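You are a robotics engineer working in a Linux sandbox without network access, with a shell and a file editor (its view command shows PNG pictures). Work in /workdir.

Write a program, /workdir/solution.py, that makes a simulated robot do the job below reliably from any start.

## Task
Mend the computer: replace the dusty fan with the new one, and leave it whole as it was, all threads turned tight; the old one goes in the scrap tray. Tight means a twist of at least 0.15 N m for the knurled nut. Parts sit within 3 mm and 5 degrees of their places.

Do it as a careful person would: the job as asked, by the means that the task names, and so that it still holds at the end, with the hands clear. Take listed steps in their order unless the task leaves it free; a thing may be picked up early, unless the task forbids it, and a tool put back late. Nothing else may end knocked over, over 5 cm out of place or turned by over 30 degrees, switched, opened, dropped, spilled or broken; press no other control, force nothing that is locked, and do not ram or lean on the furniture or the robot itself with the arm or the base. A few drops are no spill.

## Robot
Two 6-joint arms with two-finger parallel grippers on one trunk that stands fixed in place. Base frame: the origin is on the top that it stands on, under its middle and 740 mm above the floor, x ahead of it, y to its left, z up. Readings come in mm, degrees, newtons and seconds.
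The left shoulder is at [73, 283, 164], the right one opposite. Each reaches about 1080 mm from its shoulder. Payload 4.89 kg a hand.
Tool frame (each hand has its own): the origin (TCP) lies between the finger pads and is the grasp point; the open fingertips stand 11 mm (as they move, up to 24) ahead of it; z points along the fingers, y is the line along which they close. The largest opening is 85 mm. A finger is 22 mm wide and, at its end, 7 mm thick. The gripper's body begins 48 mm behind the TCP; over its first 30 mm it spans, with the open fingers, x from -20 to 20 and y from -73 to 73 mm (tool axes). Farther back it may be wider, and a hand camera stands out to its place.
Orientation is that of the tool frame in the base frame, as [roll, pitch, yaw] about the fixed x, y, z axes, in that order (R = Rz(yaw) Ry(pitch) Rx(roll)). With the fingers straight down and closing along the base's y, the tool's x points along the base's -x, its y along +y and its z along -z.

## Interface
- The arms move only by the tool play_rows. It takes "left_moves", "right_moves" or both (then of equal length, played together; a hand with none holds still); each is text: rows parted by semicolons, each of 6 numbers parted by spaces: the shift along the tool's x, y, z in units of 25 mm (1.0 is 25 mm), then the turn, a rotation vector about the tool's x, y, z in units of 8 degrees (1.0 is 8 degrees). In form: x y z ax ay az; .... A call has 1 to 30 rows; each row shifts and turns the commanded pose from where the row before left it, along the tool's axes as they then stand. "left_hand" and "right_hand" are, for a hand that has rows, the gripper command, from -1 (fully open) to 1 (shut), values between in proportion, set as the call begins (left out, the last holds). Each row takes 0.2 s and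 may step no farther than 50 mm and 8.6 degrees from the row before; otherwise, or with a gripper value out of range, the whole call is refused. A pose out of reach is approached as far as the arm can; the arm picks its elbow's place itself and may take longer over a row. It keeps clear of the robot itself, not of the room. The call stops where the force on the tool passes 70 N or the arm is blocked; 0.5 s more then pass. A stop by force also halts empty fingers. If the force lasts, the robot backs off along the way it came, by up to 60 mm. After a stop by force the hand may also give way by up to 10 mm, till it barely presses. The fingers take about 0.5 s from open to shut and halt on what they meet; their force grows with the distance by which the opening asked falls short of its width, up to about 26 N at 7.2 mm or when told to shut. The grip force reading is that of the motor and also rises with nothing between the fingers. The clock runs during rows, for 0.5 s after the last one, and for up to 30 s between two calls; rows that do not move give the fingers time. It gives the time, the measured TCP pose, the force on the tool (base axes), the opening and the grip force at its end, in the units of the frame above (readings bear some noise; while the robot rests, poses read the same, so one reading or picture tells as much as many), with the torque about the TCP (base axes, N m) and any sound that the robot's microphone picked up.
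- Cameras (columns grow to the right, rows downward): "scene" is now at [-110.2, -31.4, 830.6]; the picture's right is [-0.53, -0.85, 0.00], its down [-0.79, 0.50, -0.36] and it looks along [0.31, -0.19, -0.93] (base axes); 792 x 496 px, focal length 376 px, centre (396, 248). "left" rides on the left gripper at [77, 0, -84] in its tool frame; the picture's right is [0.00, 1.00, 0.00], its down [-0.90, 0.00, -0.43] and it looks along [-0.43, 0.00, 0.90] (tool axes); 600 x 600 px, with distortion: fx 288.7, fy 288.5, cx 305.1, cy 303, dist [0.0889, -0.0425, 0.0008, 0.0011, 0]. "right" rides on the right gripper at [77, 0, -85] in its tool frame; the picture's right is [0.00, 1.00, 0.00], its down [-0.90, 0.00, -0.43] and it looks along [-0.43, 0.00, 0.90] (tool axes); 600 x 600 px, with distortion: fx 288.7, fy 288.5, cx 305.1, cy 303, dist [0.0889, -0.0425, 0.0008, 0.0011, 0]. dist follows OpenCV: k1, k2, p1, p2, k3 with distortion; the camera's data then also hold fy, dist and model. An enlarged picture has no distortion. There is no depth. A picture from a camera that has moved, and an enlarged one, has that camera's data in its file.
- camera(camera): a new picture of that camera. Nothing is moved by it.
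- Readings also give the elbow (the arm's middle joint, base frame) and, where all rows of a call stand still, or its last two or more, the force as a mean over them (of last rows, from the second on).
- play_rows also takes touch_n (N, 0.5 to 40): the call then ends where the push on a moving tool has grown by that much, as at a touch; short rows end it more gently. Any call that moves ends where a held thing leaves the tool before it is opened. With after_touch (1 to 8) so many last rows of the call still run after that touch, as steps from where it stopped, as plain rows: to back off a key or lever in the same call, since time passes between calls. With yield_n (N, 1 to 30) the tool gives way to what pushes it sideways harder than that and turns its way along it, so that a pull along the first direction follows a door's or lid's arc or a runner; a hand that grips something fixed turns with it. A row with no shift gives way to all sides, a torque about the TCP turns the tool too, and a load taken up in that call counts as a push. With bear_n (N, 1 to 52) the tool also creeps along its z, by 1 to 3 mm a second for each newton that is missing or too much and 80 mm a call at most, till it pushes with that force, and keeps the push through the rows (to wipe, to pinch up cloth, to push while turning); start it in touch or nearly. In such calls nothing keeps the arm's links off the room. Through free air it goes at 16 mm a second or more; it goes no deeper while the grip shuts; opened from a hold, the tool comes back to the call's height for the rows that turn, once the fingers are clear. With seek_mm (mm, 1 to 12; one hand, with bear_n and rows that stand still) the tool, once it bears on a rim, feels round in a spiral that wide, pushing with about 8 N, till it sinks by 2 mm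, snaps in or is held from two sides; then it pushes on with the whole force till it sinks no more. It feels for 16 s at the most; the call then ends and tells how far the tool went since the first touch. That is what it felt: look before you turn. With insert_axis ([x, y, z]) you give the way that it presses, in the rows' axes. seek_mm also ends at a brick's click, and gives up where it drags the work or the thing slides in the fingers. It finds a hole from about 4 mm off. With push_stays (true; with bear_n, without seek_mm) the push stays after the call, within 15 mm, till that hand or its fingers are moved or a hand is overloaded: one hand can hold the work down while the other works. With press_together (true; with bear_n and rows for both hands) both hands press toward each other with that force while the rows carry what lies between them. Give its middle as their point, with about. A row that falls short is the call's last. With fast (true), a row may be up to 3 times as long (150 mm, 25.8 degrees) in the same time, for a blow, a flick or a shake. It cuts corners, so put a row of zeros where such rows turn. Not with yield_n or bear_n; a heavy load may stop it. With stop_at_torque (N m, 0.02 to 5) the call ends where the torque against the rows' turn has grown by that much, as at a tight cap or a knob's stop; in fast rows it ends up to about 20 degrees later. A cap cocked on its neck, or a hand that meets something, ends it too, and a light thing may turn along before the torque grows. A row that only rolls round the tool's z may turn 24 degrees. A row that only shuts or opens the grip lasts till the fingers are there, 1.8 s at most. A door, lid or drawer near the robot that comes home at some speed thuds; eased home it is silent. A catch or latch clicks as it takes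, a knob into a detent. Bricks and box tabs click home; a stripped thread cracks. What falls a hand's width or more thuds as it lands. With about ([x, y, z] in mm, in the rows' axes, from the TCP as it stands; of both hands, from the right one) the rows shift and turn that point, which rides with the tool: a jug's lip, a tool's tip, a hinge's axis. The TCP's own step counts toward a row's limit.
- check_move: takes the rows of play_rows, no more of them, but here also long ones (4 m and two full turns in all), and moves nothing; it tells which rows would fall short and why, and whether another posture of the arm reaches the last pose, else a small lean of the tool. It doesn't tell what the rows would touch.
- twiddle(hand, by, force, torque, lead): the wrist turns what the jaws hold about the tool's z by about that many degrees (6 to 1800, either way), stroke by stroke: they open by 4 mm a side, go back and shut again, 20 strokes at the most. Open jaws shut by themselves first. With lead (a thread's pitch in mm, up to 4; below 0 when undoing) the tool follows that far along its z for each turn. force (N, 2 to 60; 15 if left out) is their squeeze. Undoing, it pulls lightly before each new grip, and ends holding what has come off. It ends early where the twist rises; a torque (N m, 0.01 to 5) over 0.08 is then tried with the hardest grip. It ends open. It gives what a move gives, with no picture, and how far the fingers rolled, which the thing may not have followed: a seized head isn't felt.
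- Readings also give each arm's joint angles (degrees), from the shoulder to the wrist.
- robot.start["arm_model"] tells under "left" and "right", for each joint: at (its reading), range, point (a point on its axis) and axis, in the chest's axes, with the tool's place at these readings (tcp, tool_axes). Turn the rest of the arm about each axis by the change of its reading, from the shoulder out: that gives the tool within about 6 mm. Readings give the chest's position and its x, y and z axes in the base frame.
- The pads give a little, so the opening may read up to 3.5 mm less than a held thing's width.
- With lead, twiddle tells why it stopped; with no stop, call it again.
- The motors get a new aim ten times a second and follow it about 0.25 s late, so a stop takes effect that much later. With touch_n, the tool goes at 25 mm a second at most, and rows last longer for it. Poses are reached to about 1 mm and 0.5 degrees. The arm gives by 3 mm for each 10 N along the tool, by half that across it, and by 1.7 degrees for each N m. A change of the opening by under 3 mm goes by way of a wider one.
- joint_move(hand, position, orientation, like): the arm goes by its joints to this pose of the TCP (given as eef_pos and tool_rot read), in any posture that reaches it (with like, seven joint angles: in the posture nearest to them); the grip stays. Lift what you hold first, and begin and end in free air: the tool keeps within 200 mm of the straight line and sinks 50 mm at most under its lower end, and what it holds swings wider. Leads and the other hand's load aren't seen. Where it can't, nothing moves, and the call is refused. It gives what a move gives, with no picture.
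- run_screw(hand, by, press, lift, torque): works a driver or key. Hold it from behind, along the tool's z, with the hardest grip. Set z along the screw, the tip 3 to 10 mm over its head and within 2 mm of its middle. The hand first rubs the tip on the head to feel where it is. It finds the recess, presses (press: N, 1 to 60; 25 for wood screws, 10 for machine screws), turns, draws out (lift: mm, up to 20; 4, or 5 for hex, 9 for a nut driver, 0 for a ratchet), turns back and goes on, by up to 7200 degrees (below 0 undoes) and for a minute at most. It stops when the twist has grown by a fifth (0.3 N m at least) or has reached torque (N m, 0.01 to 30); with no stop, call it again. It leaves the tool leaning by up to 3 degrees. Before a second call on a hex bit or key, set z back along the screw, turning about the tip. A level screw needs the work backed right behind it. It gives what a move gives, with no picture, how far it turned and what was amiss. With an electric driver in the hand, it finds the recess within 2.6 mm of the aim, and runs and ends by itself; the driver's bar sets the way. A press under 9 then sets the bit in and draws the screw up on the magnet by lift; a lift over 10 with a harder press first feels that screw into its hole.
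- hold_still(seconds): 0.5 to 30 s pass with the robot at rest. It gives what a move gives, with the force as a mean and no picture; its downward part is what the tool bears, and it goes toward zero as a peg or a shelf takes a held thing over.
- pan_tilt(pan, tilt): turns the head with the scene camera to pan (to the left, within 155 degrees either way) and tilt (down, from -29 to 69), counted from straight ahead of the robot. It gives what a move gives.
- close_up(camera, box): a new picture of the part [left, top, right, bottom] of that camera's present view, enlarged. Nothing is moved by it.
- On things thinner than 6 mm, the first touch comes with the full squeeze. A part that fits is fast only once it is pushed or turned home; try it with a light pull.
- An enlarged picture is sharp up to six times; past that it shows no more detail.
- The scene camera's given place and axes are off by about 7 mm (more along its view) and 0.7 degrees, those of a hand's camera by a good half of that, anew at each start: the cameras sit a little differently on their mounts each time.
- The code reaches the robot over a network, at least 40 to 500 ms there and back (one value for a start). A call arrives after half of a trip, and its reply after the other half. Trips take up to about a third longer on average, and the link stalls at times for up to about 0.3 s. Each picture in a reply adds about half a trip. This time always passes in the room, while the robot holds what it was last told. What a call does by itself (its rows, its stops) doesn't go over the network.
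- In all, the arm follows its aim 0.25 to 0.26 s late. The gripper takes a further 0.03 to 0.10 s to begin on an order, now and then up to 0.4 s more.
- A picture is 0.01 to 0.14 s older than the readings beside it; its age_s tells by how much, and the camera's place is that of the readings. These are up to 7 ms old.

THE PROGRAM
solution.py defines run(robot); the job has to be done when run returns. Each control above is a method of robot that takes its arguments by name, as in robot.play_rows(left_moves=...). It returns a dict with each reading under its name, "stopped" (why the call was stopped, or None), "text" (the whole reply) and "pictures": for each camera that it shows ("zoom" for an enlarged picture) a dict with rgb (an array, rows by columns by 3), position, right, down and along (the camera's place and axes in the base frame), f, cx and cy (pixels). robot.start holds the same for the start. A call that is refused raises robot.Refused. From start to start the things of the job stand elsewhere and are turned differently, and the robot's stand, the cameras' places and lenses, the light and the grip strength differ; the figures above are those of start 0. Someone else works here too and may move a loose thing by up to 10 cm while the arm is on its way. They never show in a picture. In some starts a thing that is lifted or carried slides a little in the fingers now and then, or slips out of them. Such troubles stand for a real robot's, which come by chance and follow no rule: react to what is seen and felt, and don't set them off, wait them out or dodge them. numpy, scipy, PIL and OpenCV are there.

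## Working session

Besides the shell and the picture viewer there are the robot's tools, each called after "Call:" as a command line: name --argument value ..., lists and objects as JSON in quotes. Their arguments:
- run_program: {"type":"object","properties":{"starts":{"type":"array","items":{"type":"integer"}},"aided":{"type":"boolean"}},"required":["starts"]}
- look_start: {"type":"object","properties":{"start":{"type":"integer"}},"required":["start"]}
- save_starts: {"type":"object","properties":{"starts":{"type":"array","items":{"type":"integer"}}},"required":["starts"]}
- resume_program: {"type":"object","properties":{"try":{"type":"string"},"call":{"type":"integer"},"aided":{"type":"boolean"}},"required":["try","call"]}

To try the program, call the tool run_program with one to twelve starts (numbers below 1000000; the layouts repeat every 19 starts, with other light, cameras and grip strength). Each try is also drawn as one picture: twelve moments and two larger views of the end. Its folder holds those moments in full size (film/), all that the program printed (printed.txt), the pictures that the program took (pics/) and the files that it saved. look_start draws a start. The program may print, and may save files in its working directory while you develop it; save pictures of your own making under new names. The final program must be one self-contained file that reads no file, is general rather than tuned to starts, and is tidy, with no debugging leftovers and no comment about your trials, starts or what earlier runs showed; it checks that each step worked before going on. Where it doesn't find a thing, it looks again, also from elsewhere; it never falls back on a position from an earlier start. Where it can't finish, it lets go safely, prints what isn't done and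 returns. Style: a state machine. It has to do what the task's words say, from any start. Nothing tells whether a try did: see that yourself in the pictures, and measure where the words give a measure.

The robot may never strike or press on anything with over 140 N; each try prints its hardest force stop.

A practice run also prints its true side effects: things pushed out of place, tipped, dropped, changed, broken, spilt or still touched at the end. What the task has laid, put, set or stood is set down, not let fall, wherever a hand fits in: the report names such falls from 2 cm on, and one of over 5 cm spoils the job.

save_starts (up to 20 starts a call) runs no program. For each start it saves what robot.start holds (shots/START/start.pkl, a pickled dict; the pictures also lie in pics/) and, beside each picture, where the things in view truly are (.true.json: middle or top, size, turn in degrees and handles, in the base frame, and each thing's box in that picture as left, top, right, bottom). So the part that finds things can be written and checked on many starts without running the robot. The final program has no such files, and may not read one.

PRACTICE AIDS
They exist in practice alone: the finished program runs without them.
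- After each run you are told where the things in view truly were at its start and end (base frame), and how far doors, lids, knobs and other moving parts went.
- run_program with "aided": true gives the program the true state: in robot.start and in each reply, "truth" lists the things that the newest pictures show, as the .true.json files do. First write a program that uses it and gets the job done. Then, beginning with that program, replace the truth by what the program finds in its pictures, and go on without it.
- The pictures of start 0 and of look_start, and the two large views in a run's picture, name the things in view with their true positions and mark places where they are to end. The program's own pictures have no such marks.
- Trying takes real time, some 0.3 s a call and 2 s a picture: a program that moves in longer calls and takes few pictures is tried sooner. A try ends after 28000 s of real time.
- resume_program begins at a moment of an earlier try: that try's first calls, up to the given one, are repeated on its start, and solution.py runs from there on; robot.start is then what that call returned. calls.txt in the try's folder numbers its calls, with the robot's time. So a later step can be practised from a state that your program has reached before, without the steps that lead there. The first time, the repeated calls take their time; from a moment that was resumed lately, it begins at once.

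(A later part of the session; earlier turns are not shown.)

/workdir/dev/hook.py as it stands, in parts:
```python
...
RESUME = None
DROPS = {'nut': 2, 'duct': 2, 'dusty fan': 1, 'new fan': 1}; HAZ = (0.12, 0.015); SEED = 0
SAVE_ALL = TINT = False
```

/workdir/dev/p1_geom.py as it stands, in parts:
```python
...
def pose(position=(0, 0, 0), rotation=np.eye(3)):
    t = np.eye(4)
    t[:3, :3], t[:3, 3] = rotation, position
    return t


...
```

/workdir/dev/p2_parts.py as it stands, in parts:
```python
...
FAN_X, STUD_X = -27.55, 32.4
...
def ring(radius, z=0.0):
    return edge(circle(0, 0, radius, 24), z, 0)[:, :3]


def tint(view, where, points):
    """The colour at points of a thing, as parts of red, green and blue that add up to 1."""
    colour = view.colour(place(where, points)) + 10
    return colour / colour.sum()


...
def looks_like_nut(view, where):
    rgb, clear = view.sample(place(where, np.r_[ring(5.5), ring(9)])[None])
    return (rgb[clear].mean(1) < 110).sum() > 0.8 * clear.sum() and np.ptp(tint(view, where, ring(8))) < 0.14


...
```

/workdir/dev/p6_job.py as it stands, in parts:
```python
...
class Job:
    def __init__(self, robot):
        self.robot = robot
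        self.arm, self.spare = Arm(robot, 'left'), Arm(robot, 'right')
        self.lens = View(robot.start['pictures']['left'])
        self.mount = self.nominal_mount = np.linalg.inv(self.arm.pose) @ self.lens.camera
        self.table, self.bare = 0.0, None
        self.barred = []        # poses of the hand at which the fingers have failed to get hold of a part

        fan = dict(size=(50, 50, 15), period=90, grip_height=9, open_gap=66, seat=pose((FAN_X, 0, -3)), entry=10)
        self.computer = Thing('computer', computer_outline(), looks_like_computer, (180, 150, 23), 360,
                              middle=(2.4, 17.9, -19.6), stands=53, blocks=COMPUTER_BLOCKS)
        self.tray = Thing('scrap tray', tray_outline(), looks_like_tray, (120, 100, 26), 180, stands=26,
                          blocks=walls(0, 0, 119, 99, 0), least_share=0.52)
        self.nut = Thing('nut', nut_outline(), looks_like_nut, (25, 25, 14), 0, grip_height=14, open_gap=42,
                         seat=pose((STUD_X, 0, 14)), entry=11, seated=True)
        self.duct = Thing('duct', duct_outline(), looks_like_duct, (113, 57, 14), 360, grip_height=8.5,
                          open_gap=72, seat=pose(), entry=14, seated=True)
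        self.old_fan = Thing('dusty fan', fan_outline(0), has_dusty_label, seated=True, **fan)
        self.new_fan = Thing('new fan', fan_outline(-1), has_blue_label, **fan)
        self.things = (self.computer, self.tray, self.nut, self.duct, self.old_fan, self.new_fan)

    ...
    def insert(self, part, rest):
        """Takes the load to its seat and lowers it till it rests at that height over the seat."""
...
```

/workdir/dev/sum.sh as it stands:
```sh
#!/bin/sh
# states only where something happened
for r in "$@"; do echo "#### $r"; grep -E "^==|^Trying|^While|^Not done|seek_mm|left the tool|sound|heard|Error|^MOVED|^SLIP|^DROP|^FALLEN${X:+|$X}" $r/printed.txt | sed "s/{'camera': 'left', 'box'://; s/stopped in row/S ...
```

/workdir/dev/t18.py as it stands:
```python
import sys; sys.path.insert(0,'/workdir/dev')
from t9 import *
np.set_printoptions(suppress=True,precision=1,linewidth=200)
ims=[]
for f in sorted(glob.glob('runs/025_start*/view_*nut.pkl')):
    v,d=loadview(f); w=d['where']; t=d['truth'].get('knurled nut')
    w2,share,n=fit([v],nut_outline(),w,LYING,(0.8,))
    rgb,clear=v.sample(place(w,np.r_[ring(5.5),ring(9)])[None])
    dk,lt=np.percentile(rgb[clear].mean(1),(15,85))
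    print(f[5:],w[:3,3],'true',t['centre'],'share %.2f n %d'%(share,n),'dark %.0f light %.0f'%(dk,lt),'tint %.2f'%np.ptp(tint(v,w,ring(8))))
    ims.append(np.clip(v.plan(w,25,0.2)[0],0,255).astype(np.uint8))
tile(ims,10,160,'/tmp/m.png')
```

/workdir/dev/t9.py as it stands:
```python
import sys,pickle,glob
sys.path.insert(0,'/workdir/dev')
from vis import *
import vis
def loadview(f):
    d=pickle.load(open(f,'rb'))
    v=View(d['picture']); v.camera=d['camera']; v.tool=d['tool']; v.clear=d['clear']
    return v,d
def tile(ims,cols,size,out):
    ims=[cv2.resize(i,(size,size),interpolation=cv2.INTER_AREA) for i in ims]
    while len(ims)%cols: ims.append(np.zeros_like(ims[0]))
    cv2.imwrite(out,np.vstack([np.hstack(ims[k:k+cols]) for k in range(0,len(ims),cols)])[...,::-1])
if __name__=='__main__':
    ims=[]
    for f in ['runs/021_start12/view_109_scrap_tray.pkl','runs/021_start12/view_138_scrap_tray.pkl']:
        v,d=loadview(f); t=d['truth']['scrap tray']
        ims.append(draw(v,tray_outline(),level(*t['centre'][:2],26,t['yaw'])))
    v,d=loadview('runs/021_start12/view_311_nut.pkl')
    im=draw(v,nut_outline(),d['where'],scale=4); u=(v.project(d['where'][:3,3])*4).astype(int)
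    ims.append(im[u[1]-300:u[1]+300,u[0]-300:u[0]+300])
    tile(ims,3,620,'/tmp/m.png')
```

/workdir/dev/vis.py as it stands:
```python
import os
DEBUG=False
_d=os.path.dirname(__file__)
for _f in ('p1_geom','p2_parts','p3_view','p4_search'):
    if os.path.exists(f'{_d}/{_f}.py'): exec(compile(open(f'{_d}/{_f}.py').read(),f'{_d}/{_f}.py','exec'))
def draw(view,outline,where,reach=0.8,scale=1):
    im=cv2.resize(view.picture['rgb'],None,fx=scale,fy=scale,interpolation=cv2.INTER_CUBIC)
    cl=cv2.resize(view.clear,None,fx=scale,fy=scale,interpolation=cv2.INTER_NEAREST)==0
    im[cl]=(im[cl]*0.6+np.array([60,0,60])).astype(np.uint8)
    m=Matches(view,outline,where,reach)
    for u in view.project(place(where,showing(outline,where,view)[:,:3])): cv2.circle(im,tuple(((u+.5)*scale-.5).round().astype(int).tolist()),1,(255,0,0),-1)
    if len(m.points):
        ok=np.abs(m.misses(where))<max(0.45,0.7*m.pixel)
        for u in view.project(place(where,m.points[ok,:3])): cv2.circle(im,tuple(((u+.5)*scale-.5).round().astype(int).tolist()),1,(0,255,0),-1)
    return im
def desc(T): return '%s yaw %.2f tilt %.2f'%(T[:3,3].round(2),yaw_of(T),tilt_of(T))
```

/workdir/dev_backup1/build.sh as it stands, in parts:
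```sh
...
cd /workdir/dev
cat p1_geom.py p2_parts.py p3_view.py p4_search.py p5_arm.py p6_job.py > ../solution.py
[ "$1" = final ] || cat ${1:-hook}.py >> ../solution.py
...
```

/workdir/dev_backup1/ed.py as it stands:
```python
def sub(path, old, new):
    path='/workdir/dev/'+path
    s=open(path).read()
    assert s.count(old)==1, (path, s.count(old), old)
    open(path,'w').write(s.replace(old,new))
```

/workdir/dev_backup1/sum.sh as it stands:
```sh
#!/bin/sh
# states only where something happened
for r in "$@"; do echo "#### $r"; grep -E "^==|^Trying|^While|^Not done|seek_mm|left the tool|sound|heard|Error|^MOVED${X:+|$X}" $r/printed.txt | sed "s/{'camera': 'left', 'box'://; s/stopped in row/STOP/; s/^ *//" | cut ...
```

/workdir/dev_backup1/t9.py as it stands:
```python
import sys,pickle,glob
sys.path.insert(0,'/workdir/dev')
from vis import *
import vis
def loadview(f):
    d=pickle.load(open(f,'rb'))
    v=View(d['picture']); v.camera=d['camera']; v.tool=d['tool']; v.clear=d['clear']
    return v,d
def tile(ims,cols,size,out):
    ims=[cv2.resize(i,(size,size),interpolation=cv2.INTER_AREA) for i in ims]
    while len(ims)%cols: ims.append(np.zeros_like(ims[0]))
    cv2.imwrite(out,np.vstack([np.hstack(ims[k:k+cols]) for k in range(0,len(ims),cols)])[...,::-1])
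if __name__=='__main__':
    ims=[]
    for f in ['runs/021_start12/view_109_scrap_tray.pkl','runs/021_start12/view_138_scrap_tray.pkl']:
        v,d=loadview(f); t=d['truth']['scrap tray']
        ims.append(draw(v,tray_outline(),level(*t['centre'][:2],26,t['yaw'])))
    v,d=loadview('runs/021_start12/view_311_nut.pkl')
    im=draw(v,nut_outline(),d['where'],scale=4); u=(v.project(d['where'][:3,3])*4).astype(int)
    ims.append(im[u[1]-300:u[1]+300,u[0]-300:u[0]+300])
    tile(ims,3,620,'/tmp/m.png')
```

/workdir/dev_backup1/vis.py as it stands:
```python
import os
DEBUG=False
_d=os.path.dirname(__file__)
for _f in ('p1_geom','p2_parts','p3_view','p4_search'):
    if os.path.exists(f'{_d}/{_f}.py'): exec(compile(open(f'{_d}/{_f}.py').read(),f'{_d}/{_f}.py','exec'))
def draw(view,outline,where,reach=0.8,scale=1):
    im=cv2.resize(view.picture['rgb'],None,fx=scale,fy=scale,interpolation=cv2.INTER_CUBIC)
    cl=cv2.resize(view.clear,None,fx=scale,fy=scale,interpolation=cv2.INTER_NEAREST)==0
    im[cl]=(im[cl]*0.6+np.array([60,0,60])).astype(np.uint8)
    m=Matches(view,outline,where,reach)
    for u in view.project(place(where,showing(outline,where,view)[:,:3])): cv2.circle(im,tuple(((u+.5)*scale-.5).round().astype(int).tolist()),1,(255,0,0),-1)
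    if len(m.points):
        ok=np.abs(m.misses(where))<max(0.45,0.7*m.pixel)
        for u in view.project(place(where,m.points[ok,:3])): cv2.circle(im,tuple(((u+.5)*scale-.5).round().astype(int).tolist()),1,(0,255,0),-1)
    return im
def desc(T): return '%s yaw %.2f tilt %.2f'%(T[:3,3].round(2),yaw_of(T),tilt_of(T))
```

```bash
cd /workdir; grep -h "see nut" runs/026_start101/printed.txt | head -20 | cut -c1-150; ls runs/026_start10[01]/view*; sed -i 's/runs\/025_start\*/runs\/026_start10[01]/' dev/t18.py; python3 dev/t18.py
```

```text
    see nut ok: [196.  50.  67.] yaw -90.0 tilt 0.0 share 1.00 n 77 | true [196.0, 50.0, 60.0] -90.0 tilt 0
    see nut NO: [196.3  50.1  67.6] yaw -90.0 tilt 0.0 share 1.00 n 77 | true [196.0, 50.0, 60.0] -90.0 tilt 0
    see nut ok: [196.2  49.9  67. ] yaw 5.1 tilt 0.3 share 0.90 n 224 | true [196.0, 50.0, 60.0] -90.0 tilt 0
    see nut ok: [196.   50.1  66.8] yaw 5.1 tilt 0.3 share 0.92 n 77 | true [196.0, 50.0, 60.0] -90.0 tilt 0
    see nut ok: [195.9  50.   67. ] yaw -90.1 tilt 0.0 share 0.97 n 77 | true [196.0, 50.0, 60.0] -90.0 tilt 0
    see nut NO: [195.9  49.9  67.3] yaw -90.0 tilt 0.0 share 0.99 n 78 | true [196.0, 50.0, 60.0] -90.0 tilt 0
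    see nut ok: [196.   50.   66.8] yaw -3.1 tilt 0.3 share 0.87 n 223 | true [196.0, 50.0, 60.0] -90.0 tilt 0
    see nut ok: [196.1  50.   66.9] yaw -3.1 tilt 0.3 share 0.92 n 77 | true [196.0, 50.0, 60.0] -90.0 tilt 0
    see nut ok: [195.9  49.8  67.3] yaw -90.0 tilt 0.0 share 0.99 n 77 | true [196.0, 50.0, 60.0] -90.0 tilt 0
    see nut ok: [196.   49.6  67.5] yaw -90.0 tilt 0.0 share 1.00 n 77 | true [196.0, 50.0, 60.0] -90.0 tilt 0
    see nut NO: [195.7  50.   68.1] yaw -90.2 tilt 0.0 share 1.00 n 78 | true [196.0, 50.0, 61.0] -151.0 tilt 0
    see nut ok: [195.7  49.9  67.6] yaw -0.1 tilt 1.4 share 0.86 n 224 | true [196.0, 50.0, 61.0] -151.0 tilt 0
    see nut ok: [195.9  50.4  67.3] yaw -0.1 tilt 1.4 share 0.92 n 77 | true [196.0, 50.0, 61.0] -151.0 tilt 0
    see nut ok: [195.7  50.1  67.9] yaw -90.1 tilt 0.0 share 1.00 n 77 | true [196.0, 50.0, 61.0] -151.0 tilt 0
    see nut NO: [195.8  49.9  68. ] yaw -90.2 tilt 0.0 share 1.00 n 77 | true [196.0, 50.0, 61.0] -151.0 tilt 0
    see nut ok: [196.   49.9  67.4] yaw 1.5 tilt 0.1 share 0.88 n 224 | true [196.0, 50.0, 61.0] -151.0 tilt 0
    see nut ok: [195.8  50.   67.8] yaw 1.5 tilt 0.1 share 0.92 n 77 | true [196.0, 50.0, 61.0] -151.0 tilt 0
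    see nut ok: [195.7  49.8  67.8] yaw -90.1 tilt 0.0 share 0.99 n 77 | true [196.0, 50.0, 61.0] -151.0 tilt 0
    see nut NO: [196.   49.7  68.1] yaw -90.1 tilt 0.0 share 1.00 n 77 | true [196.0, 50.0, 61.0] -151.0 tilt 0
    see nut ok: [195.9  50.   67.9] yaw 0.7 tilt 0.2 share 0.89 n 224 | true [196.0, 50.0, 61.0] -151.0 tilt 0
runs/026_start100/view_127_nut.pkl
runs/026_start100/view_359_dusty_fan.pkl
runs/026_start100/view_363_dusty_fan.pkl
runs/026_start100/view_365_dusty_fan.pkl
runs/026_start100/view_367_dusty_fan.pkl
runs/026_start100/view_369_dusty_fan.pkl
runs/026_start100/view_371_dusty_fan.pkl
runs/026_start100/view_391_dusty_fan.pkl
runs/026_start100/view_395_dusty_fan.pkl
runs/026_start100/view_397_dusty_fan.pkl
runs/026_start100/view_399_dusty_fan.pkl
runs/026_start100/view_401_dusty_fan.pkl
runs/026_start100/view_403_dusty_fan.pkl
runs/026_start100/view_446_new_fan.pkl
runs/026_start101/view_029_nut.pkl
runs/026_start101/view_050_nut.pkl
runs/026_start101/view_075_nut.pkl
runs/026_start101/view_095_nut.pkl
runs/026_start101/view_120_nut.pkl
runs/026_start101/view_144_nut.pkl
runs/026_start101/view_164_nut.pkl
runs/026_start101/view_187_nut.pkl
026_start100/view_127_nut.pkl [143.7 101.4  72.5] true [144.0, 101.0, 65.0] share 1.00 n 77 dark 85 light 112 tint 0.05
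026_start101/view_029_nut.pkl [196.3  50.1  67.6] true [196.0, 50.0, 60.0] share 1.00 n 77 dark 92 light 116 tint 0.10
026_start101/view_050_nut.pkl [195.9  49.9  67.3] true [196.0, 50.0, 60.0] share 1.00 n 78 dark 94 light 119 tint 0.10
026_start101/view_075_nut.pkl [195.7  50.   68.1] true [196.0, 50.0, 61.0] share 1.00 n 78 dark 99 light 125 tint 0.10
026_start101/view_095_nut.pkl [195.8  49.9  68. ] true [196.0, 50.0, 61.0] share 1.00 n 77 dark 101 light 128 tint 0.10
026_start101/view_120_nut.pkl [196.   49.7  68.1] true [196.0, 50.0, 61.0] share 1.00 n 77 dark 97 light 123 tint 0.10
026_start101/view_144_nut.pkl [195.8  49.8  67.9] true [196.0, 50.0, 61.0] share 1.00 n 77 dark 92 light 116 tint 0.10
026_start101/view_164_nut.pkl [195.7  49.8  68. ] true [196.0, 50.0, 61.0] share 1.00 n 77 dark 103 light 130 tint 0.10
026_start101/view_187_nut.pkl [195.8  49.7  68.1] true [196.0, 50.0, 61.0] share 1.00 n 77 dark 90 light 114 tint 0.10
```

View /tmp/m.png

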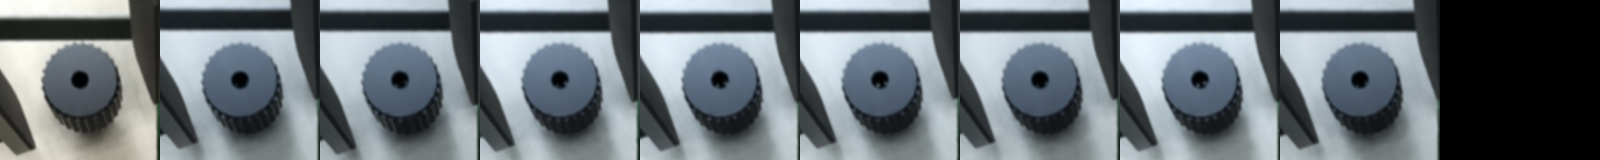

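```bash
cd /workdir/dev; cat > e3.py <<'E'
from ed import sub
sub('p2_parts.py', """    return (rgb[clear].mean(1) < 110).sum() > 0.8 * clear.sum() and np.ptp(tint(view, where, ring(8))) < 0.14
""", """    dark, light = np.percentile(rgb[clear].mean(1), (15, 85)) if clear.any() else (0, 255)
    return light < 2.2 * dark + 40 and np.ptp(tint(view, where, ring(8))) < 0.2
""")
sub('p6_job.py', "seat=pose((STUD_X, 0, 14)), entry=11, seated=True)", "seat=pose((STUD_X, 0, 14)), entry=11, least_share=0.7, seated=True)")
sub('hook.py', "DROPS = {'nut'", "DROPS = None and {'nut'")
sub('hook.py', "SAVE_ALL = TINT = False", "SAVE_ALL = False; TINT = True")
E
python3 e3.py; ./build.sh
```

```text
1452 ../solution.py
```

Call:
run_program --starts '[120,121,122,123,124,125,126,127,128,129,130,131]' --aided true

```text
start 120: the program ran to its end; ended at 505 s after 330 calls; force stops 0; side effects: none; picture: runs/027_start120/film.png
truly, at the start (base frame, mm): fan middle [171.0, -65.0, 18.0], turned 149.0 degrees; air duct middle [196.0, 82.0, 46.0], turned -90.0 degrees; knurled nut middle [196.0, 50.0, 60.0], turned -90.0 degrees; dusty fan middle [196.0, 110.0, 43.0], turned -90.0 degrees; scrap tray top [190.0, -287.0, 4.0], turned -100.0 degrees; vice jaw middle [790.0, 149.0, 130.0], slid to -0.0 (shut 0.0, open 80.0); vice screw bar middle [790.0, 75.0, 106.0], turned to 0.0 degrees (shut 0.0, open 200.0); computer leaflet middle [544.0, 474.0, 133.0], turned -90.0 degrees; scrap tray middle [190.0, -287.0, 13.0], turned -100.0 degrees
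truly, at the end (base frame, mm): fan middle [195.0, 112.0, 43.0], turned -91.0 degrees; air duct middle [195.0, 85.0, 46.0], turned -91.0 degrees; knurled nut middle [194.0, 52.0, 60.0], turned 118.0 degrees; dusty fan middle [190.0, -287.0, 12.0], turned -159.0 degrees; scrap tray top [190.0, -287.0, 4.0], turned -100.0 degrees; computer leaflet middle [544.0, 474.0, 133.0], turned -90.0 degrees; red patch lead middle [320.0, 480.0, 2.0]; yellow patch lead middle [320.0, 544.0, 2.0]; black patch lead middle [320.0, 608.0, 2.0]
truly, parts that move: vice jaw slides from 0 (shut) to 80 (open) mm: -0 at the start, -0 to -0 on the way, -0 at the end; vice screw bar turns from 0 (shut) to 200 (open) degrees: 0 at the start, 0 to 0 on the way, 0 at the end

start 121: the program ran to its end; ended at 501 s after 339 calls; force stops 0; side effects: none; picture: runs/027_start121/film.png
truly, at the start (base frame, mm): fan middle [240.0, -27.0, 18.0], turned -9.0 degrees; air duct middle [196.0, 132.0, 46.0], turned -90.0 degrees; knurled nut middle [196.0, 100.0, 60.0], turned -90.0 degrees; dusty fan middle [196.0, 160.0, 43.0], turned -90.0 degrees; scrap tray top [194.0, -225.0, 4.0], turned -91.0 degrees; computer leaflet middle [556.0, 515.0, 133.0], turned -90.0 degrees; vice jaw middle [790.0, 200.0, 130.0], slid to -0.0 (shut 0.0, open 80.0); vice screw bar middle [790.0, 125.0, 106.0], turned to 0.0 degrees (shut 0.0, open 200.0); balance pan middle [870.0, 622.0, 153.0], turned 0.0 degrees; lab balance tare button middle [930.0, 501.0, 121.0], slid to -0.0 (shut 0.0, open 2.0); lab balance side door middle [971.0, 620.0, 252.0], slid to 0.0 (shut 0.0, open 108.0)
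truly, at the end (base frame, mm): fan middle [194.0, 162.0, 43.0], turned -92.0 degrees; air duct middle [193.0, 134.0, 46.0], turned -92.0 degrees; knurled nut middle [192.0, 103.0, 60.0], turned 123.0 degrees; dusty fan middle [194.0, -216.0, 12.0], turned -151.0 degrees; scrap tray top [194.0, -225.0, 4.0], turned -91.0 degrees; computer leaflet middle [556.0, 515.0, 133.0], turned -90.0 degrees; red patch lead middle [320.0, 530.0, 2.0]; yellow patch lead middle [320.0, 594.0, 2.0]
truly, parts that move: vice jaw slides from 0 (shut) to 80 (open) mm: -0 at the start, -0 to -0 on the way, -0 at the end; vice screw bar turns from 0 (shut) to 200 (open) degrees: 0 at the start, 0 to 0 on the way, 0 at the end; lab balance tare button slides from 0 (shut) to 2 (open) mm: -0 at the start, -0 to -0 on the way, -0 at the end; lab balance side door slides from 0 (shut) to 108 (open) mm: 0 at the start, 0 to 0 on the way, 0 at the end

start 122: the program ran to its end; ended at 445 s after 328 calls; force stops 0; side effects: none; picture: runs/027_start122/film.png
truly, at the start (base frame, mm): fan middle [244.0, -111.0, 18.0], turned 135.0 degrees; air duct middle [196.0, 132.0, 46.0], turned -90.0 degrees; knurled nut middle [196.0, 100.0, 60.0], turned -90.0 degrees; dusty fan middle [196.0, 160.0, 43.0], turned -90.0 degrees; scrap tray top [193.0, -222.0, 4.0], turned -90.0 degrees; computer leaflet middle [547.0, 530.0, 133.0], turned -90.0 degrees; vice jaw middle [790.0, 200.0, 130.0], slid to -0.0 (shut 0.0, open 80.0); balance pan middle [870.0, 622.0, 153.0], turned 0.0 degrees; lab balance tare button middle [930.0, 501.0, 121.0], slid to -0.0 (shut 0.0, open 2.0); vice screw bar middle [790.0, 125.0, 106.0], turned to 0.0 degrees (shut 0.0, open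 200.0); lab balance side door middle [971.0, 620.0, 252.0], slid to 0.0 (shut 0.0, open 108.0); red patch lead middle [320.0, 530.0, 2.0]
truly, at the end (base frame, mm): fan middle [194.0, 163.0, 43.0], turned -92.0 degrees; air duct middle [194.0, 135.0, 46.0], turned -92.0 degrees; knurled nut middle [192.0, 102.0, 60.0], turned 122.0 degrees; dusty fan middle [193.0, -219.0, 12.0], turned -149.0 degrees; scrap tray top [193.0, -222.0, 4.0], turned -90.0 degrees; computer leaflet middle [547.0, 530.0, 133.0], turned -90.0 degrees; red patch lead middle [320.0, 530.0, 2.0]; yellow patch lead middle [320.0, 594.0, 2.0]
truly, parts that move: vice jaw slides from 0 (shut) to 80 (open) mm: -0 at the start, -0 to -0 on the way, -0 at the end; lab balance tare button slides from 0 (shut) to 2 (open) mm: -0 at the start, -0 to -0 on the way, -0 at the end; vice screw bar turns from 0 (shut) to 200 (open) degrees: 0 at the start, 0 to 0 on the way, 0 at the end; lab balance side door slides from 0 (shut) to 108 (open) mm: 0 at the start, 0 to 0 on the way, 0 at the end

start 123: the program ran to its end; ended at 545 s after 403 calls; force stops 0; side effects: none; picture: runs/027_start123/film.png
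truly, at the start (base frame, mm): fan middle [246.0, -76.0, 18.0], turned 154.0 degrees; air duct middle [246.0, 132.0, 46.0], turned -90.0 degrees; knurled nut middle [246.0, 100.0, 60.0], turned -90.0 degrees; dusty fan middle [246.0, 160.0, 43.0], turned -90.0 degrees; scrap tray top [266.0, -231.0, 4.0], turned -90.0 degrees; computer leaflet middle [606.0, 515.0, 133.0], turned -90.0 degrees; vice jaw middle [840.0, 199.0, 130.0], slid to -0.0 (shut 0.0, open 80.0); vice screw bar middle [840.0, 124.0, 106.0], turned to 0.0 degrees (shut 0.0, open 200.0); red patch lead middle [370.0, 530.0, 2.0]; yellow patch lead middle [370.0, 594.0, 2.0]
truly, at the end (base frame, mm): fan middle [245.0, 162.0, 43.0], turned -92.0 degrees; air duct middle [244.0, 135.0, 46.0], turned -92.0 degrees; knurled nut middle [243.0, 102.0, 60.0], turned 125.0 degrees; dusty fan middle [267.0, -230.0, 12.0], turned -150.0 degrees; scrap tray top [266.0, -231.0, 4.0], turned -90.0 degrees; computer leaflet middle [606.0, 515.0, 133.0], turned -90.0 degrees; red patch lead middle [370.0, 530.0, 2.0]; yellow patch lead middle [370.0, 594.0, 2.0]
truly, parts that move: vice jaw slides from 0 (shut) to 80 (open) mm: -0 at the start, -0 to -0 on the way, -0 at the end; vice screw bar turns from 0 (shut) to 200 (open) degrees: 0 at the start, 0 to 0 on the way, 0 at the end

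start 124: the program ran to its end; ended at 518 s after 323 calls; force stops 0; side effects: none; picture: runs/027_start124/film.png
truly, at the start (base frame, mm): fan middle [273.0, -14.0, 18.0], turned -41.0 degrees; air duct middle [196.0, 132.0, 46.0], turned -90.0 degrees; knurled nut middle [196.0, 100.0, 60.0], turned -90.0 degrees; dusty fan middle [196.0, 160.0, 43.0], turned -90.0 degrees; scrap tray top [159.0, -236.0, 4.0], turned -98.0 degrees; computer leaflet middle [549.0, 523.0, 133.0], turned -91.0 degrees; vice screw bar middle [790.0, 125.0, 106.0], turned to 0.0 degrees (shut 0.0, open 200.0); vice jaw middle [790.0, 199.0, 130.0], slid to -0.0 (shut 0.0, open 80.0); balance pan middle [870.0, 621.0, 153.0], turned 0.0 degrees; repair board middle [249.0, 70.0, 5.0], turned -90.0 degrees; lab balance tare button middle [930.0, 501.0, 121.0], slid to -0.0 (shut 0.0, open 2.0)
truly, at the end (base frame, mm): fan middle [195.0, 160.0, 43.0], turned -91.0 degrees; air duct middle [194.0, 133.0, 46.0], turned -91.0 degrees; knurled nut middle [194.0, 100.0, 60.0], turned 121.0 degrees; dusty fan middle [155.0, -235.0, 12.0], turned -158.0 degrees; scrap tray top [159.0, -236.0, 4.0], turned -98.0 degrees; computer leaflet middle [549.0, 523.0, 133.0], turned -91.0 degrees; red patch lead middle [320.0, 530.0, 2.0]; yellow patch lead middle [320.0, 594.0, 2.0]
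truly, parts that move: vice screw bar turns from 0 (shut) to 200 (open) degrees: 0 at the start, 0 to 0 on the way, 0 at the end; vice jaw slides from 0 (shut) to 80 (open) mm: -0 at the start, -0 to -0 on the way, -0 at the end; lab balance tare button slides from 0 (shut) to 2 (open) mm: -0 at the start, -0 to -0 on the way, -0 at the end

start 125: the program ran to its end; ended at 542 s after 403 calls; force stops 0; side effects: none; picture: runs/027_start125/film.png
truly, at the start (base frame, mm): fan middle [278.0, -78.0, 18.0], turned -85.0 degrees; air duct middle [196.0, 132.0, 46.0], turned -90.0 degrees; knurled nut middle [196.0, 100.0, 60.0], turned -90.0 degrees; dusty fan middle [196.0, 160.0, 43.0], turned -90.0 degrees; scrap tray top [152.0, -229.0, 4.0], turned -83.0 degrees; computer leaflet middle [556.0, 515.0, 133.0], turned -90.0 degrees; vice jaw middle [790.0, 199.0, 130.0], slid to -0.0 (shut 0.0, open 80.0); vice screw bar middle [790.0, 125.0, 106.0], turned to 0.0 degrees (shut 0.0, open 200.0); balance pan middle [870.0, 621.0, 153.0], turned 0.0 degrees; lab balance tare button middle [930.0, 501.0, 121.0], slid to -0.0 (shut 0.0, open 2.0); red patch lead middle [320.0, 530.0, 2.0]; yellow patch lead middle [320.0, 594.0, 2.0]
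truly, at the end (base frame, mm): fan middle [195.0, 164.0, 43.0], turned -92.0 degrees; air duct middle [194.0, 136.0, 46.0], turned -93.0 degrees; knurled nut middle [193.0, 103.0, 60.0], turned 149.0 degrees; dusty fan middle [151.0, -229.0, 12.0], turned -143.0 degrees; scrap tray top [152.0, -229.0, 4.0], turned -83.0 degrees; computer leaflet middle [556.0, 515.0, 133.0], turned -90.0 degrees; red patch lead middle [320.0, 530.0, 2.0]; yellow patch lead middle [320.0, 594.0, 2.0]
truly, parts that move: vice jaw slides from 0 (shut) to 80 (open) mm: -0 at the start, -0 to -0 on the way, -0 at the end; vice screw bar turns from 0 (shut) to 200 (open) degrees: 0 at the start, 0 to 0 on the way, 0 at the end; lab balance tare button slides from 0 (shut) to 2 (open) mm: -0 at the start, -0 to -0 on the way, -0 at the end

start 126: the program ran to its end; ended at 848 s after 486 calls; force stops 0; side effects: none; picture: runs/027_start126/film.png
truly, at the start (base frame, mm): fan middle [149.0, -105.0, 18.0], turned -129.0 degrees; air duct middle [196.0, 132.0, 46.0], turned -90.0 degrees; knurled nut middle [196.0, 100.0, 60.0], turned -90.0 degrees; dusty fan middle [196.0, 160.0, 43.0], turned -90.0 degrees; scrap tray top [165.0, -240.0, 4.0], turned -102.0 degrees; computer leaflet middle [556.0, 515.0, 133.0], turned -90.0 degrees; vice jaw middle [790.0, 199.0, 130.0], slid to -0.0 (shut 0.0, open 80.0); vice screw bar middle [790.0, 125.0, 106.0], turned to 0.0 degrees (shut 0.0, open 200.0); red patch lead middle [320.0, 530.0, 2.0]; balance pan middle [870.0, 621.0, 153.0], turned 0.0 degrees; lab balance tare button middle [930.0, 501.0, 121.0], slid to -0.0 (shut 0.0, open 2.0)
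truly, at the end (base frame, mm): fan middle [196.0, 162.0, 43.0], turned -91.0 degrees; air duct middle [173.0, 134.0, 47.0], turned -86.0 degrees; knurled nut middle [420.0, 133.0, 7.0], turned 151.0 degrees; dusty fan middle [164.0, -244.0, 12.0], turned -162.0 degrees; scrap tray top [165.0, -240.0, 4.0], turned -102.0 degrees; computer leaflet middle [556.0, 515.0, 133.0], turned -90.0 degrees; red patch lead middle [320.0, 530.0, 2.0]; yellow patch lead middle [320.0, 594.0, 2.0]
truly, parts that move: vice jaw slides from 0 (shut) to 80 (open) mm: -0 at the start, -0 to -0 on the way, -0 at the end; vice screw bar turns from 0 (shut) to 200 (open) degrees: 0 at the start, 0 to 0 on the way, 0 at the end; lab balance tare button slides from 0 (shut) to 2 (open) mm: -0 at the start, -0 to -0 on the way, -0 at the end

start 127: the program ran to its end; ended at 434 s after 319 calls; force stops 0; side effects: none; picture: runs/027_start127/film.png
truly, at the start (base frame, mm): fan middle [113.0, -72.0, 18.0], turned 62.0 degrees; air duct middle [146.0, 132.0, 46.0], turned -90.0 degrees; knurled nut middle [146.0, 100.0, 60.0], turned -90.0 degrees; dusty fan middle [146.0, 160.0, 43.0], turned -90.0 degrees; scrap tray top [134.0, -227.0, 4.0], turned -97.0 degrees; computer leaflet middle [500.0, 514.0, 133.0], turned -91.0 degrees; balance pan middle [820.0, 621.0, 153.0], turned 0.0 degrees; lab balance tare button middle [880.0, 501.0, 121.0], slid to -0.0 (shut 0.0, open 2.0); vice screw bar middle [740.0, 125.0, 106.0], turned to 0.0 degrees (shut 0.0, open 200.0); lab balance side door middle [922.0, 620.0, 252.0], slid to 0.0 (shut 0.0, open 108.0); vice jaw middle [740.0, 199.0, 130.0], slid to -0.0 (shut 0.0, open 80.0); red patch lead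 middle [270.0, 530.0, 2.0]; yellow patch lead middle [270.0, 594.0, 2.0]; black patch lead middle [270.0, 658.0, 2.0]
truly, at the end (base frame, mm): fan middle [145.0, 162.0, 43.0], turned -91.0 degrees; air duct middle [145.0, 135.0, 46.0], turned -91.0 degrees; knurled nut middle [143.0, 101.0, 60.0], turned 116.0 degrees; dusty fan middle [135.0, -228.0, 12.0], turned -157.0 degrees; scrap tray top [134.0, -227.0, 4.0], turned -97.0 degrees; computer leaflet middle [500.0, 514.0, 133.0], turned -91.0 degrees; red patch lead middle [270.0, 530.0, 2.0]
truly, parts that move: lab balance tare button slides from 0 (shut) to 2 (open) mm: -0 at the start, -0 to -0 on the way, -0 at the end; vice screw bar turns from 0 (shut) to 200 (open) degrees: 0 at the start, 0 to 0 on the way, 0 at the end; lab balance side door slides from 0 (shut) to 108 (open) mm: 0 at the start, 0 to 0 on the way, 0 at the end; vice jaw slides from 0 (shut) to 80 (open) mm: -0 at the start, -0 to -0 on the way, -0 at the end

start 128: the program ran to its end; ended at 563 s after 352 calls; force stops 0; side effects: none; picture: runs/027_start128/film.png
truly, at the start (base frame, mm): fan middle [137.0, -23.0, 18.0], turned -135.0 degrees; air duct middle [196.0, 132.0, 46.0], turned -90.0 degrees; knurled nut middle [196.0, 100.0, 60.0], turned -90.0 degrees; dusty fan middle [196.0, 160.0, 43.0], turned -90.0 degrees; scrap tray top [177.0, -232.0, 4.0], turned -87.0 degrees; computer leaflet middle [546.0, 525.0, 133.0], turned -90.0 degrees; balance pan middle [870.0, 622.0, 153.0], turned 0.0 degrees; vice jaw middle [790.0, 200.0, 130.0], slid to -0.0 (shut 0.0, open 80.0); lab balance tare button middle [930.0, 501.0, 121.0], slid to -0.0 (shut 0.0, open 2.0); lab balance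 side door middle [971.0, 620.0, 252.0], slid to 0.0 (shut 0.0, open 108.0); vice screw bar middle [790.0, 125.0, 106.0], turned to 0.0 degrees (shut 0.0, open 200.0); red patch lead middle [320.0, 530.0, 2.0]
truly, at the end (base frame, mm): fan middle [195.0, 163.0, 43.0], turned -93.0 degrees; air duct middle [194.0, 137.0, 46.0], turned -93.0 degrees; knurled nut middle [192.0, 104.0, 60.0], turned 118.0 degrees; dusty fan middle [178.0, -234.0, 12.0], turned -147.0 degrees; scrap tray top [177.0, -232.0, 4.0], turned -87.0 degrees; computer leaflet middle [546.0, 525.0, 133.0], turned -90.0 degrees; red patch lead middle [320.0, 530.0, 2.0]; yellow patch lead middle [320.0, 594.0, 2.0]
truly, parts that move: vice jaw slides from 0 (shut) to 80 (open) mm: -0 at the start, -0 to -0 on the way, -0 at the end; lab balance tare button slides from 0 (shut) to 2 (open) mm: -0 at the start, -0 to -0 on the way, -0 at the end; lab balance side door slides from 0 (shut) to 108 (open) mm: 0 at the start, 0 to 0 on the way, 0 at the end; vice screw bar turns from 0 (shut) to 200 (open) degrees: 0 at the start, 0 to 0 on the way, 0 at the end

start 129: the program ran to its end; ended at 491 s after 338 calls; force stops 0; side effects: none; picture: runs/027_start129/film.png
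truly, at the start (base frame, mm): fan middle [198.0, -185.0, 18.0], turned -5.0 degrees; air duct middle [196.0, 32.0, 46.0], turned -90.0 degrees; knurled nut middle [196.0, 0.0, 60.0], turned -90.0 degrees; dusty fan middle [196.0, 60.0, 43.0], turned -90.0 degrees; vice jaw middle [790.0, 100.0, 130.0], slid to -0.0 (shut 0.0, open 80.0); vice screw bar middle [790.0, 25.0, 106.0], turned to 0.0 degrees (shut 0.0, open 200.0)
truly, at the end (base frame, mm): fan middle [195.0, 61.0, 43.0], turned -91.0 degrees; air duct middle [195.0, 33.0, 46.0], turned -92.0 degrees; knurled nut middle [194.0, 1.0, 60.0], turned 126.0 degrees; dusty fan middle [219.0, -332.0, 12.0], turned -145.0 degrees; scrap tray top [219.0, -333.0, 4.0], turned -84.0 degrees; computer leaflet middle [553.0, 424.0, 133.0], turned -90.0 degrees; red patch lead middle [320.0, 430.0, 2.0]; yellow patch lead middle [320.0, 494.0, 2.0]; black patch lead middle [320.0, 558.0, 2.0]
truly, parts that move: vice jaw slides from 0 (shut) to 80 (open) mm: -0 at the start, -0 to -0 on the way, -0 at the end; vice screw bar turns from 0 (shut) to 200 (open) degrees: 0 at the start, 0 to 0 on the way, 0 at the end

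start 130: the program ran to its end; ended at 435 s after 319 calls; force stops 0; side effects: none; picture: runs/027_start130/film.png
truly, at the start (base frame, mm): fan middle [156.0, -7.0, 18.0], turned 144.0 degrees; air duct middle [196.0, 132.0, 46.0], turned -90.0 degrees; knurled nut middle [196.0, 100.0, 60.0], turned -90.0 degrees; dusty fan middle [196.0, 160.0, 43.0], turned -90.0 degrees; scrap tray top [192.0, -232.0, 4.0], turned -93.0 degrees; computer leaflet middle [556.0, 515.0, 133.0], turned -90.0 degrees; vice jaw middle [790.0, 199.0, 130.0], slid to -0.0 (shut 0.0, open 80.0); vice screw bar middle [790.0, 125.0, 106.0], turned to 0.0 degrees (shut 0.0, open 200.0); red patch lead middle [320.0, 530.0, 2.0]
truly, at the end (base frame, mm): fan middle [195.0, 161.0, 43.0], turned -91.0 degrees; air duct middle [195.0, 134.0, 46.0], turned -92.0 degrees; knurled nut middle [194.0, 102.0, 60.0], turned 123.0 degrees; dusty fan middle [193.0, -233.0, 12.0], turned -153.0 degrees; scrap tray top [192.0, -232.0, 4.0], turned -93.0 degrees; computer leaflet middle [556.0, 515.0, 133.0], turned -90.0 degrees; red patch lead middle [320.0, 530.0, 2.0]; yellow patch lead middle [320.0, 594.0, 2.0]
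truly, parts that move: vice jaw slides from 0 (shut) to 80 (open) mm: -0 at the start, -0 to -0 on the way, -0 at the end; vice screw bar turns from 0 (shut) to 200 (open) degrees: 0 at the start, 0 to 0 on the way, 0 at the end

start 131: the program ran to its end; ended at 498 s after 343 calls; force stops 0; side effects: none; picture: runs/027_start131/film.png
truly, at the start (base frame, mm): fan middle [70.0, -147.0, 8.0], turned 64.0 degrees; air duct middle [196.0, 32.0, 46.0], turned -90.0 degrees; knurled nut middle [196.0, 0.0, 60.0], turned -90.0 degrees; dusty fan middle [196.0, 60.0, 43.0], turned -90.0 degrees; vice screw bar middle [790.0, 25.0, 106.0], turned to 0.0 degrees (shut 0.0, open 200.0); vice jaw middle [790.0, 100.0, 130.0], slid to -0.0 (shut 0.0, open 80.0); repair board middle [249.0, -30.0, 5.0], turned -90.0 degrees
truly, at the end (base frame, mm): fan middle [195.0, 61.0, 43.0], turned -91.0 degrees; air duct middle [194.0, 34.0, 46.0], turned -91.0 degrees; knurled nut middle [194.0, 1.0, 60.0], turned 113.0 degrees; dusty fan middle [167.0, -335.0, 12.0], turned 34.0 degrees; scrap tray top [165.0, -330.0, 4.0], turned -87.0 degrees; computer leaflet middle [556.0, 415.0, 133.0], turned -90.0 degrees; red patch lead middle [320.0, 430.0, 2.0]; yellow patch lead middle [320.0, 494.0, 2.0]; black patch lead middle [320.0, 558.0, 2.0]
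truly, parts that move: vice screw bar turns from 0 (shut) to 200 (open) degrees: 0 at the start, 0 to 0 on the way, 0 at the end; vice jaw slides from 0 (shut) to 80 (open) mm: -0 at the start, -0 to -0 on the way, -0 at the end
```

```bash
cd /workdir; W=190 N=40 dev/sum.sh runs/027_start*; grep -H "^SLIP" runs/027_start*/printed.txt
```

```text
#### runs/027_start120
#### runs/027_start121
#### runs/027_start122
FIT_DUCT: Trying to fit the duct: the duct has moved.
#### runs/027_start123
STOW_NUT: FALLEN nut [461.8 129.5  14.3] yaw -9.4 tilt 1.9 | true ([462.0, 129.0, 7.0], 156.0, 0) [  1.7 217.3 -45.9] 5s
FIT_FAN: #177 t=281 rows21  -> [245.6, 8.1, 65.8] [-180.0, -0.2, 15.7] F[0.0, -0.2, 0.0] Tz0.03 gap 0.0 j6 -116 ['STOP 12 (left hand): the held thing left the tool; the commanded pose is now the meas
FIT_FAN: FALLEN new fan [245.3 -57.9  24.6] yaw -16.7 tilt 0.3 | true ([245.0, -58.0, 18.0], 163.0, 0) [192.    4.1 -34.8] 18s
#### runs/027_start124
#### runs/027_start125
STOW_NUT: #92 t=151 rows20  -> [435.3, 132.6, 61.2] [180.0, 0.2, -74.2] F[-0.4, -0.5, 0.7] Tz-0.01 gap 0.2 j6 127 ['STOP 20 (left hand): the held thing left the tool; the commanded pose is now the mea
STOW_NUT: FALLEN nut [381.3 119.5  16. ] yaw -3.9 tilt 21.3 | true ([379.0, 120.0, 9.0], -179.0, 21) [ 10.4 183.4 -43.9] 4s
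STOW_NUT: Trying to put the nut aside: the nut sticks.
STOW_NUT: FALLEN nut [381.  119.7  15.8] yaw 6.7 tilt 21.0 | true ([379.0, 120.0, 9.0], 180.0, 21) [ 10.4 183.4 -43.9] 7s
#### runs/027_start126
FIT_DUCT: FALLEN duct None | true ([173.0, 134.0, 47.0], -86.0, 33) [  0.9 -21.2  -6. ] 57s
FIT_DUCT: Trying to fit the duct: the duct is nowhere to be seen.
FIT_DUCT: FALLEN duct None | true ([173.0, 134.0, 47.0], -86.0, 33) [  0.9 -21.5  -6. ] 56s
FIT_DUCT: Trying to fit the duct: the duct is nowhere to be seen.
FIT_DUCT: FALLEN duct None | true ([173.0, 134.0, 47.0], -86.0, 33) [  1.1 -21.6  -6. ] 58s
FIT_DUCT: Trying to fit the duct: the duct is nowhere to be seen.
FIT_DUCT: FALLEN duct None | true ([173.0, 134.0, 47.0], -86.0, 33) [  0.8 -21.3  -5.9] 56s
FIT_DUCT: Trying to fit the duct: the duct is nowhere to be seen.
FIT_DUCT: FALLEN duct None | true ([173.0, 134.0, 47.0], -86.0, 33) [  1.  -21.6  -6. ] 53s
FIT_DUCT: Trying to fit the duct: the duct is nowhere to be seen.
FIT_DUCT: FALLEN duct None | true ([173.0, 134.0, 47.0], -86.0, 33) [  1.1 -21.3  -5.9] 54s
FIT_DUCT: Trying to fit the duct: the duct is nowhere to be seen.
FIT_DUCT: FALLEN duct None | true ([173.0, 134.0, 47.0], -86.0, 33) [  0.9 -21.2  -6.3] 54s
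FIT_DUCT: Trying to fit the duct: the duct is nowhere to be seen.
FIT_DUCT: Not done: fit the duct; set the nut on its stud; run the nut down; tighten the nut; look the work over.
#### runs/027_start127
#### runs/027_start128
#### runs/027_start129
STOW_DUCT: #99 t=168 rows23  -> [393.1, -60.4, 54.8] [179.8, -0.1, -90.5] F[-0.7, -0.1, 0.1] Tz0.03 gap 0.1 j6 131 ['STOP 20 (left hand): the held thing left the tool; the commanded pose is now the mea
STOW_DUCT: FALLEN duct [333.5 -33.   24.8] yaw -89.1 tilt 0.2 | true ([334.0, -33.0, 17.0], -89.0, 0) [ 64.4 139.2 -36.4] 18s
FIT_DUCT: #200 t=339 rows3 {'bear_n': 8, 'seek_mm': 4} -> [195.9, 32.2, 61.6] [-180.0, -0.3, -91.1] F[0.0, 0.1, -0.4] Tz0.02 gap 56.6 j6 140 ['the left tool went since the first touch: [0.3, -1.2, 0.1
#### runs/027_start130
#### runs/027_start131
FIT_DUCT: #199 t=329 rows3 {'bear_n': 8, 'seek_mm': 4} -> [194.3, 33.3, 61.7] [-179.9, -0.7, -90.1] F[0.6, 0.3, 0.1] Tz0.01 gap 56.7 j6 141 ['the left tool went since the first touch: [-2.1, 0.6, 0.1]
runs/027_start123/printed.txt:SLIP nut top at [  8.6 175.5  -6. ] held 6.3 s {}
runs/027_start123/printed.txt:SLIP new fan top at [166.1   2.8  -5.1] held 4.2 s {}
runs/027_start125/printed.txt:SLIP nut top at [  3.3 197.6  -5.7] held 6.6 s {}
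runs/027_start126/printed.txt:SLIP duct top at [17.5 39.5 33. ] held 7.0 s {}
runs/027_start129/printed.txt:SLIP duct top at [ 71.5 158.1  -5.9] held 7.9 s {}
```

```bash
cd /workdir; n=$(grep -n "^SLIP" runs/027_start126/printed.txt | head -1 | cut -d: -f1); sed -n "$((n-8)),$((n+16))p" runs/027_start126/printed.txt | grep -v "tint" | cut -c1-230; ls runs/027_start126/fallen* | head -3; cat > dev/t20.py <<'E'
import sys,time; sys.path.insert(0,'/workdir/dev')
from t9 import *
fs=sorted(glob.glob(sys.argv[1]))[:3]
V=[loadview(f) for f in fs]
tile([v.picture['rgb'] for v,d in V],3,640,'/tmp/m.png')
E
python3 dev/t20.py 'runs/027_start126/fallen*'
```

```text
      #153 t=243 rows2  -> [441.5, 17.1, 33.5] [-179.8, -0.3, -91.2] F[-0.3, 0.0, 0.1] Tz0.00 gap 71.8 j6 121 
      #154 t=244 rows6 {'touch_n': 6} -> [441.7, 16.9, 21.6] [-179.7, -0.3, -91.2] F[-0.9, 0.3, -0.5] Tz0.01 gap 71.8 j6 121 
      #155 close_up {'camera': 'left', 'box': [132, 140, 494, 502]}
    see duct ok: [441.1  17.   13.4] yaw -91.0 tilt 0.0 share 0.87 n 149 | true [441.0, 17.0, 7.0] -91.0 tilt 0
      #156 t=246 rows2  -> [441.6, 16.9, 21.5] [-179.8, -0.3, -91.2] F[0.5, 0.2, -0.3] Tz0.02 gap 71.8 j6 121 
      #157 t=247 rows3 {'left_hand': 1.0} -> [440.9, 17.1, 21.7] [-179.7, -0.3, -91.2] F[-0.5, -0.2, 0.9] Tz0.01 gap 56.9 j6 121 
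      #158 t=253 rows25  -> [193.9, 134.0, 93.2] [-179.9, -0.4, -91.6] F[-0.2, -1.2, 0.0] Tz0.01 gap 46.1 j6 128 
SLIP duct top at [17.5 39.5 33. ] held 7.0 s {}
Trying to fit the duct: the duct has slipped out of the fingers.
      #159 t=254 rows3 {'left_hand': -0.3670588235294119} -> [194.0, 134.0, 93.2] [-179.9, -0.4, -91.6] F[0.0, 0.0, 1.3] Tz0.01 gap 58.2 j6 128 
      #160 t=256 rows5  -> [194.2, 134.4, 129.0] [-179.9, -0.4, -91.6] F[0.6, -0.8, 0.5] Tz-0.01 gap 58.9 j6 128 
      #161 t=257 rows3 {'left_hand': -1.0} -> [194.2, 134.4, 128.9] [-179.9, -0.4, -91.6] F[-0.5, -1.3, 0.6] Tz0.02 gap 85.2 j6 128 
== FIT_DUCT after call 161 t=257
      #162 t=258 rows3  -> [194.1, 134.1, 146.4] [-179.9, -0.4, -91.6] F[-0.4, 0.7, -0.2] Tz0.03 gap 85.2 j6 128 
      #163 close_up {'camera': 'left', 'box': [58, 6, 495, 443]}
    see computer ok: [194.7 134.2  52.9] yaw -91.3 tilt 0.0 share 0.96 n 342 | true [213.0, 132.0, 37.0] -91.0 tilt 0
      #164 t=260 rows4  -> [233.8, 141.2, 152.1] [180.0, -0.4, -91.6] F[0.3, -0.6, -0.1] Tz0.02 gap 85.2 j6 122 
      #165 close_up {'camera': 'left', 'box': [78, 0, 538, 460]}
      #166 t=267 rows30  -> [213.1, 105.0, 153.2] [179.9, -0.1, 36.6] F[-0.2, 0.3, -0.4] Tz0.00 gap 85.2 j6 -102 
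      #167 t=268 rows2  -> [211.5, 103.6, 152.8] [179.8, -0.1, 28.4] F[0.4, -0.3, 0.7] Tz0.01 gap 85.2 j6 -110 
      #168 close_up {'camera': 'left', 'box': [113, 0, 566, 453]}
      #169 t=272 rows17  -> [255.3, 102.7, 153.4] [179.9, 0.3, 148.4] F[0.0, 0.2, -0.8] Tz0.00 gap 85.2 j6 6 
      #170 close_up {'camera': 'left', 'box': [51, 0, 509, 458]}
runs/027_start126/fallen_1710_duct.pkl
runs/027_start126/fallen_1711_duct.pkl
runs/027_start126/fallen_1712_duct.pkl
```

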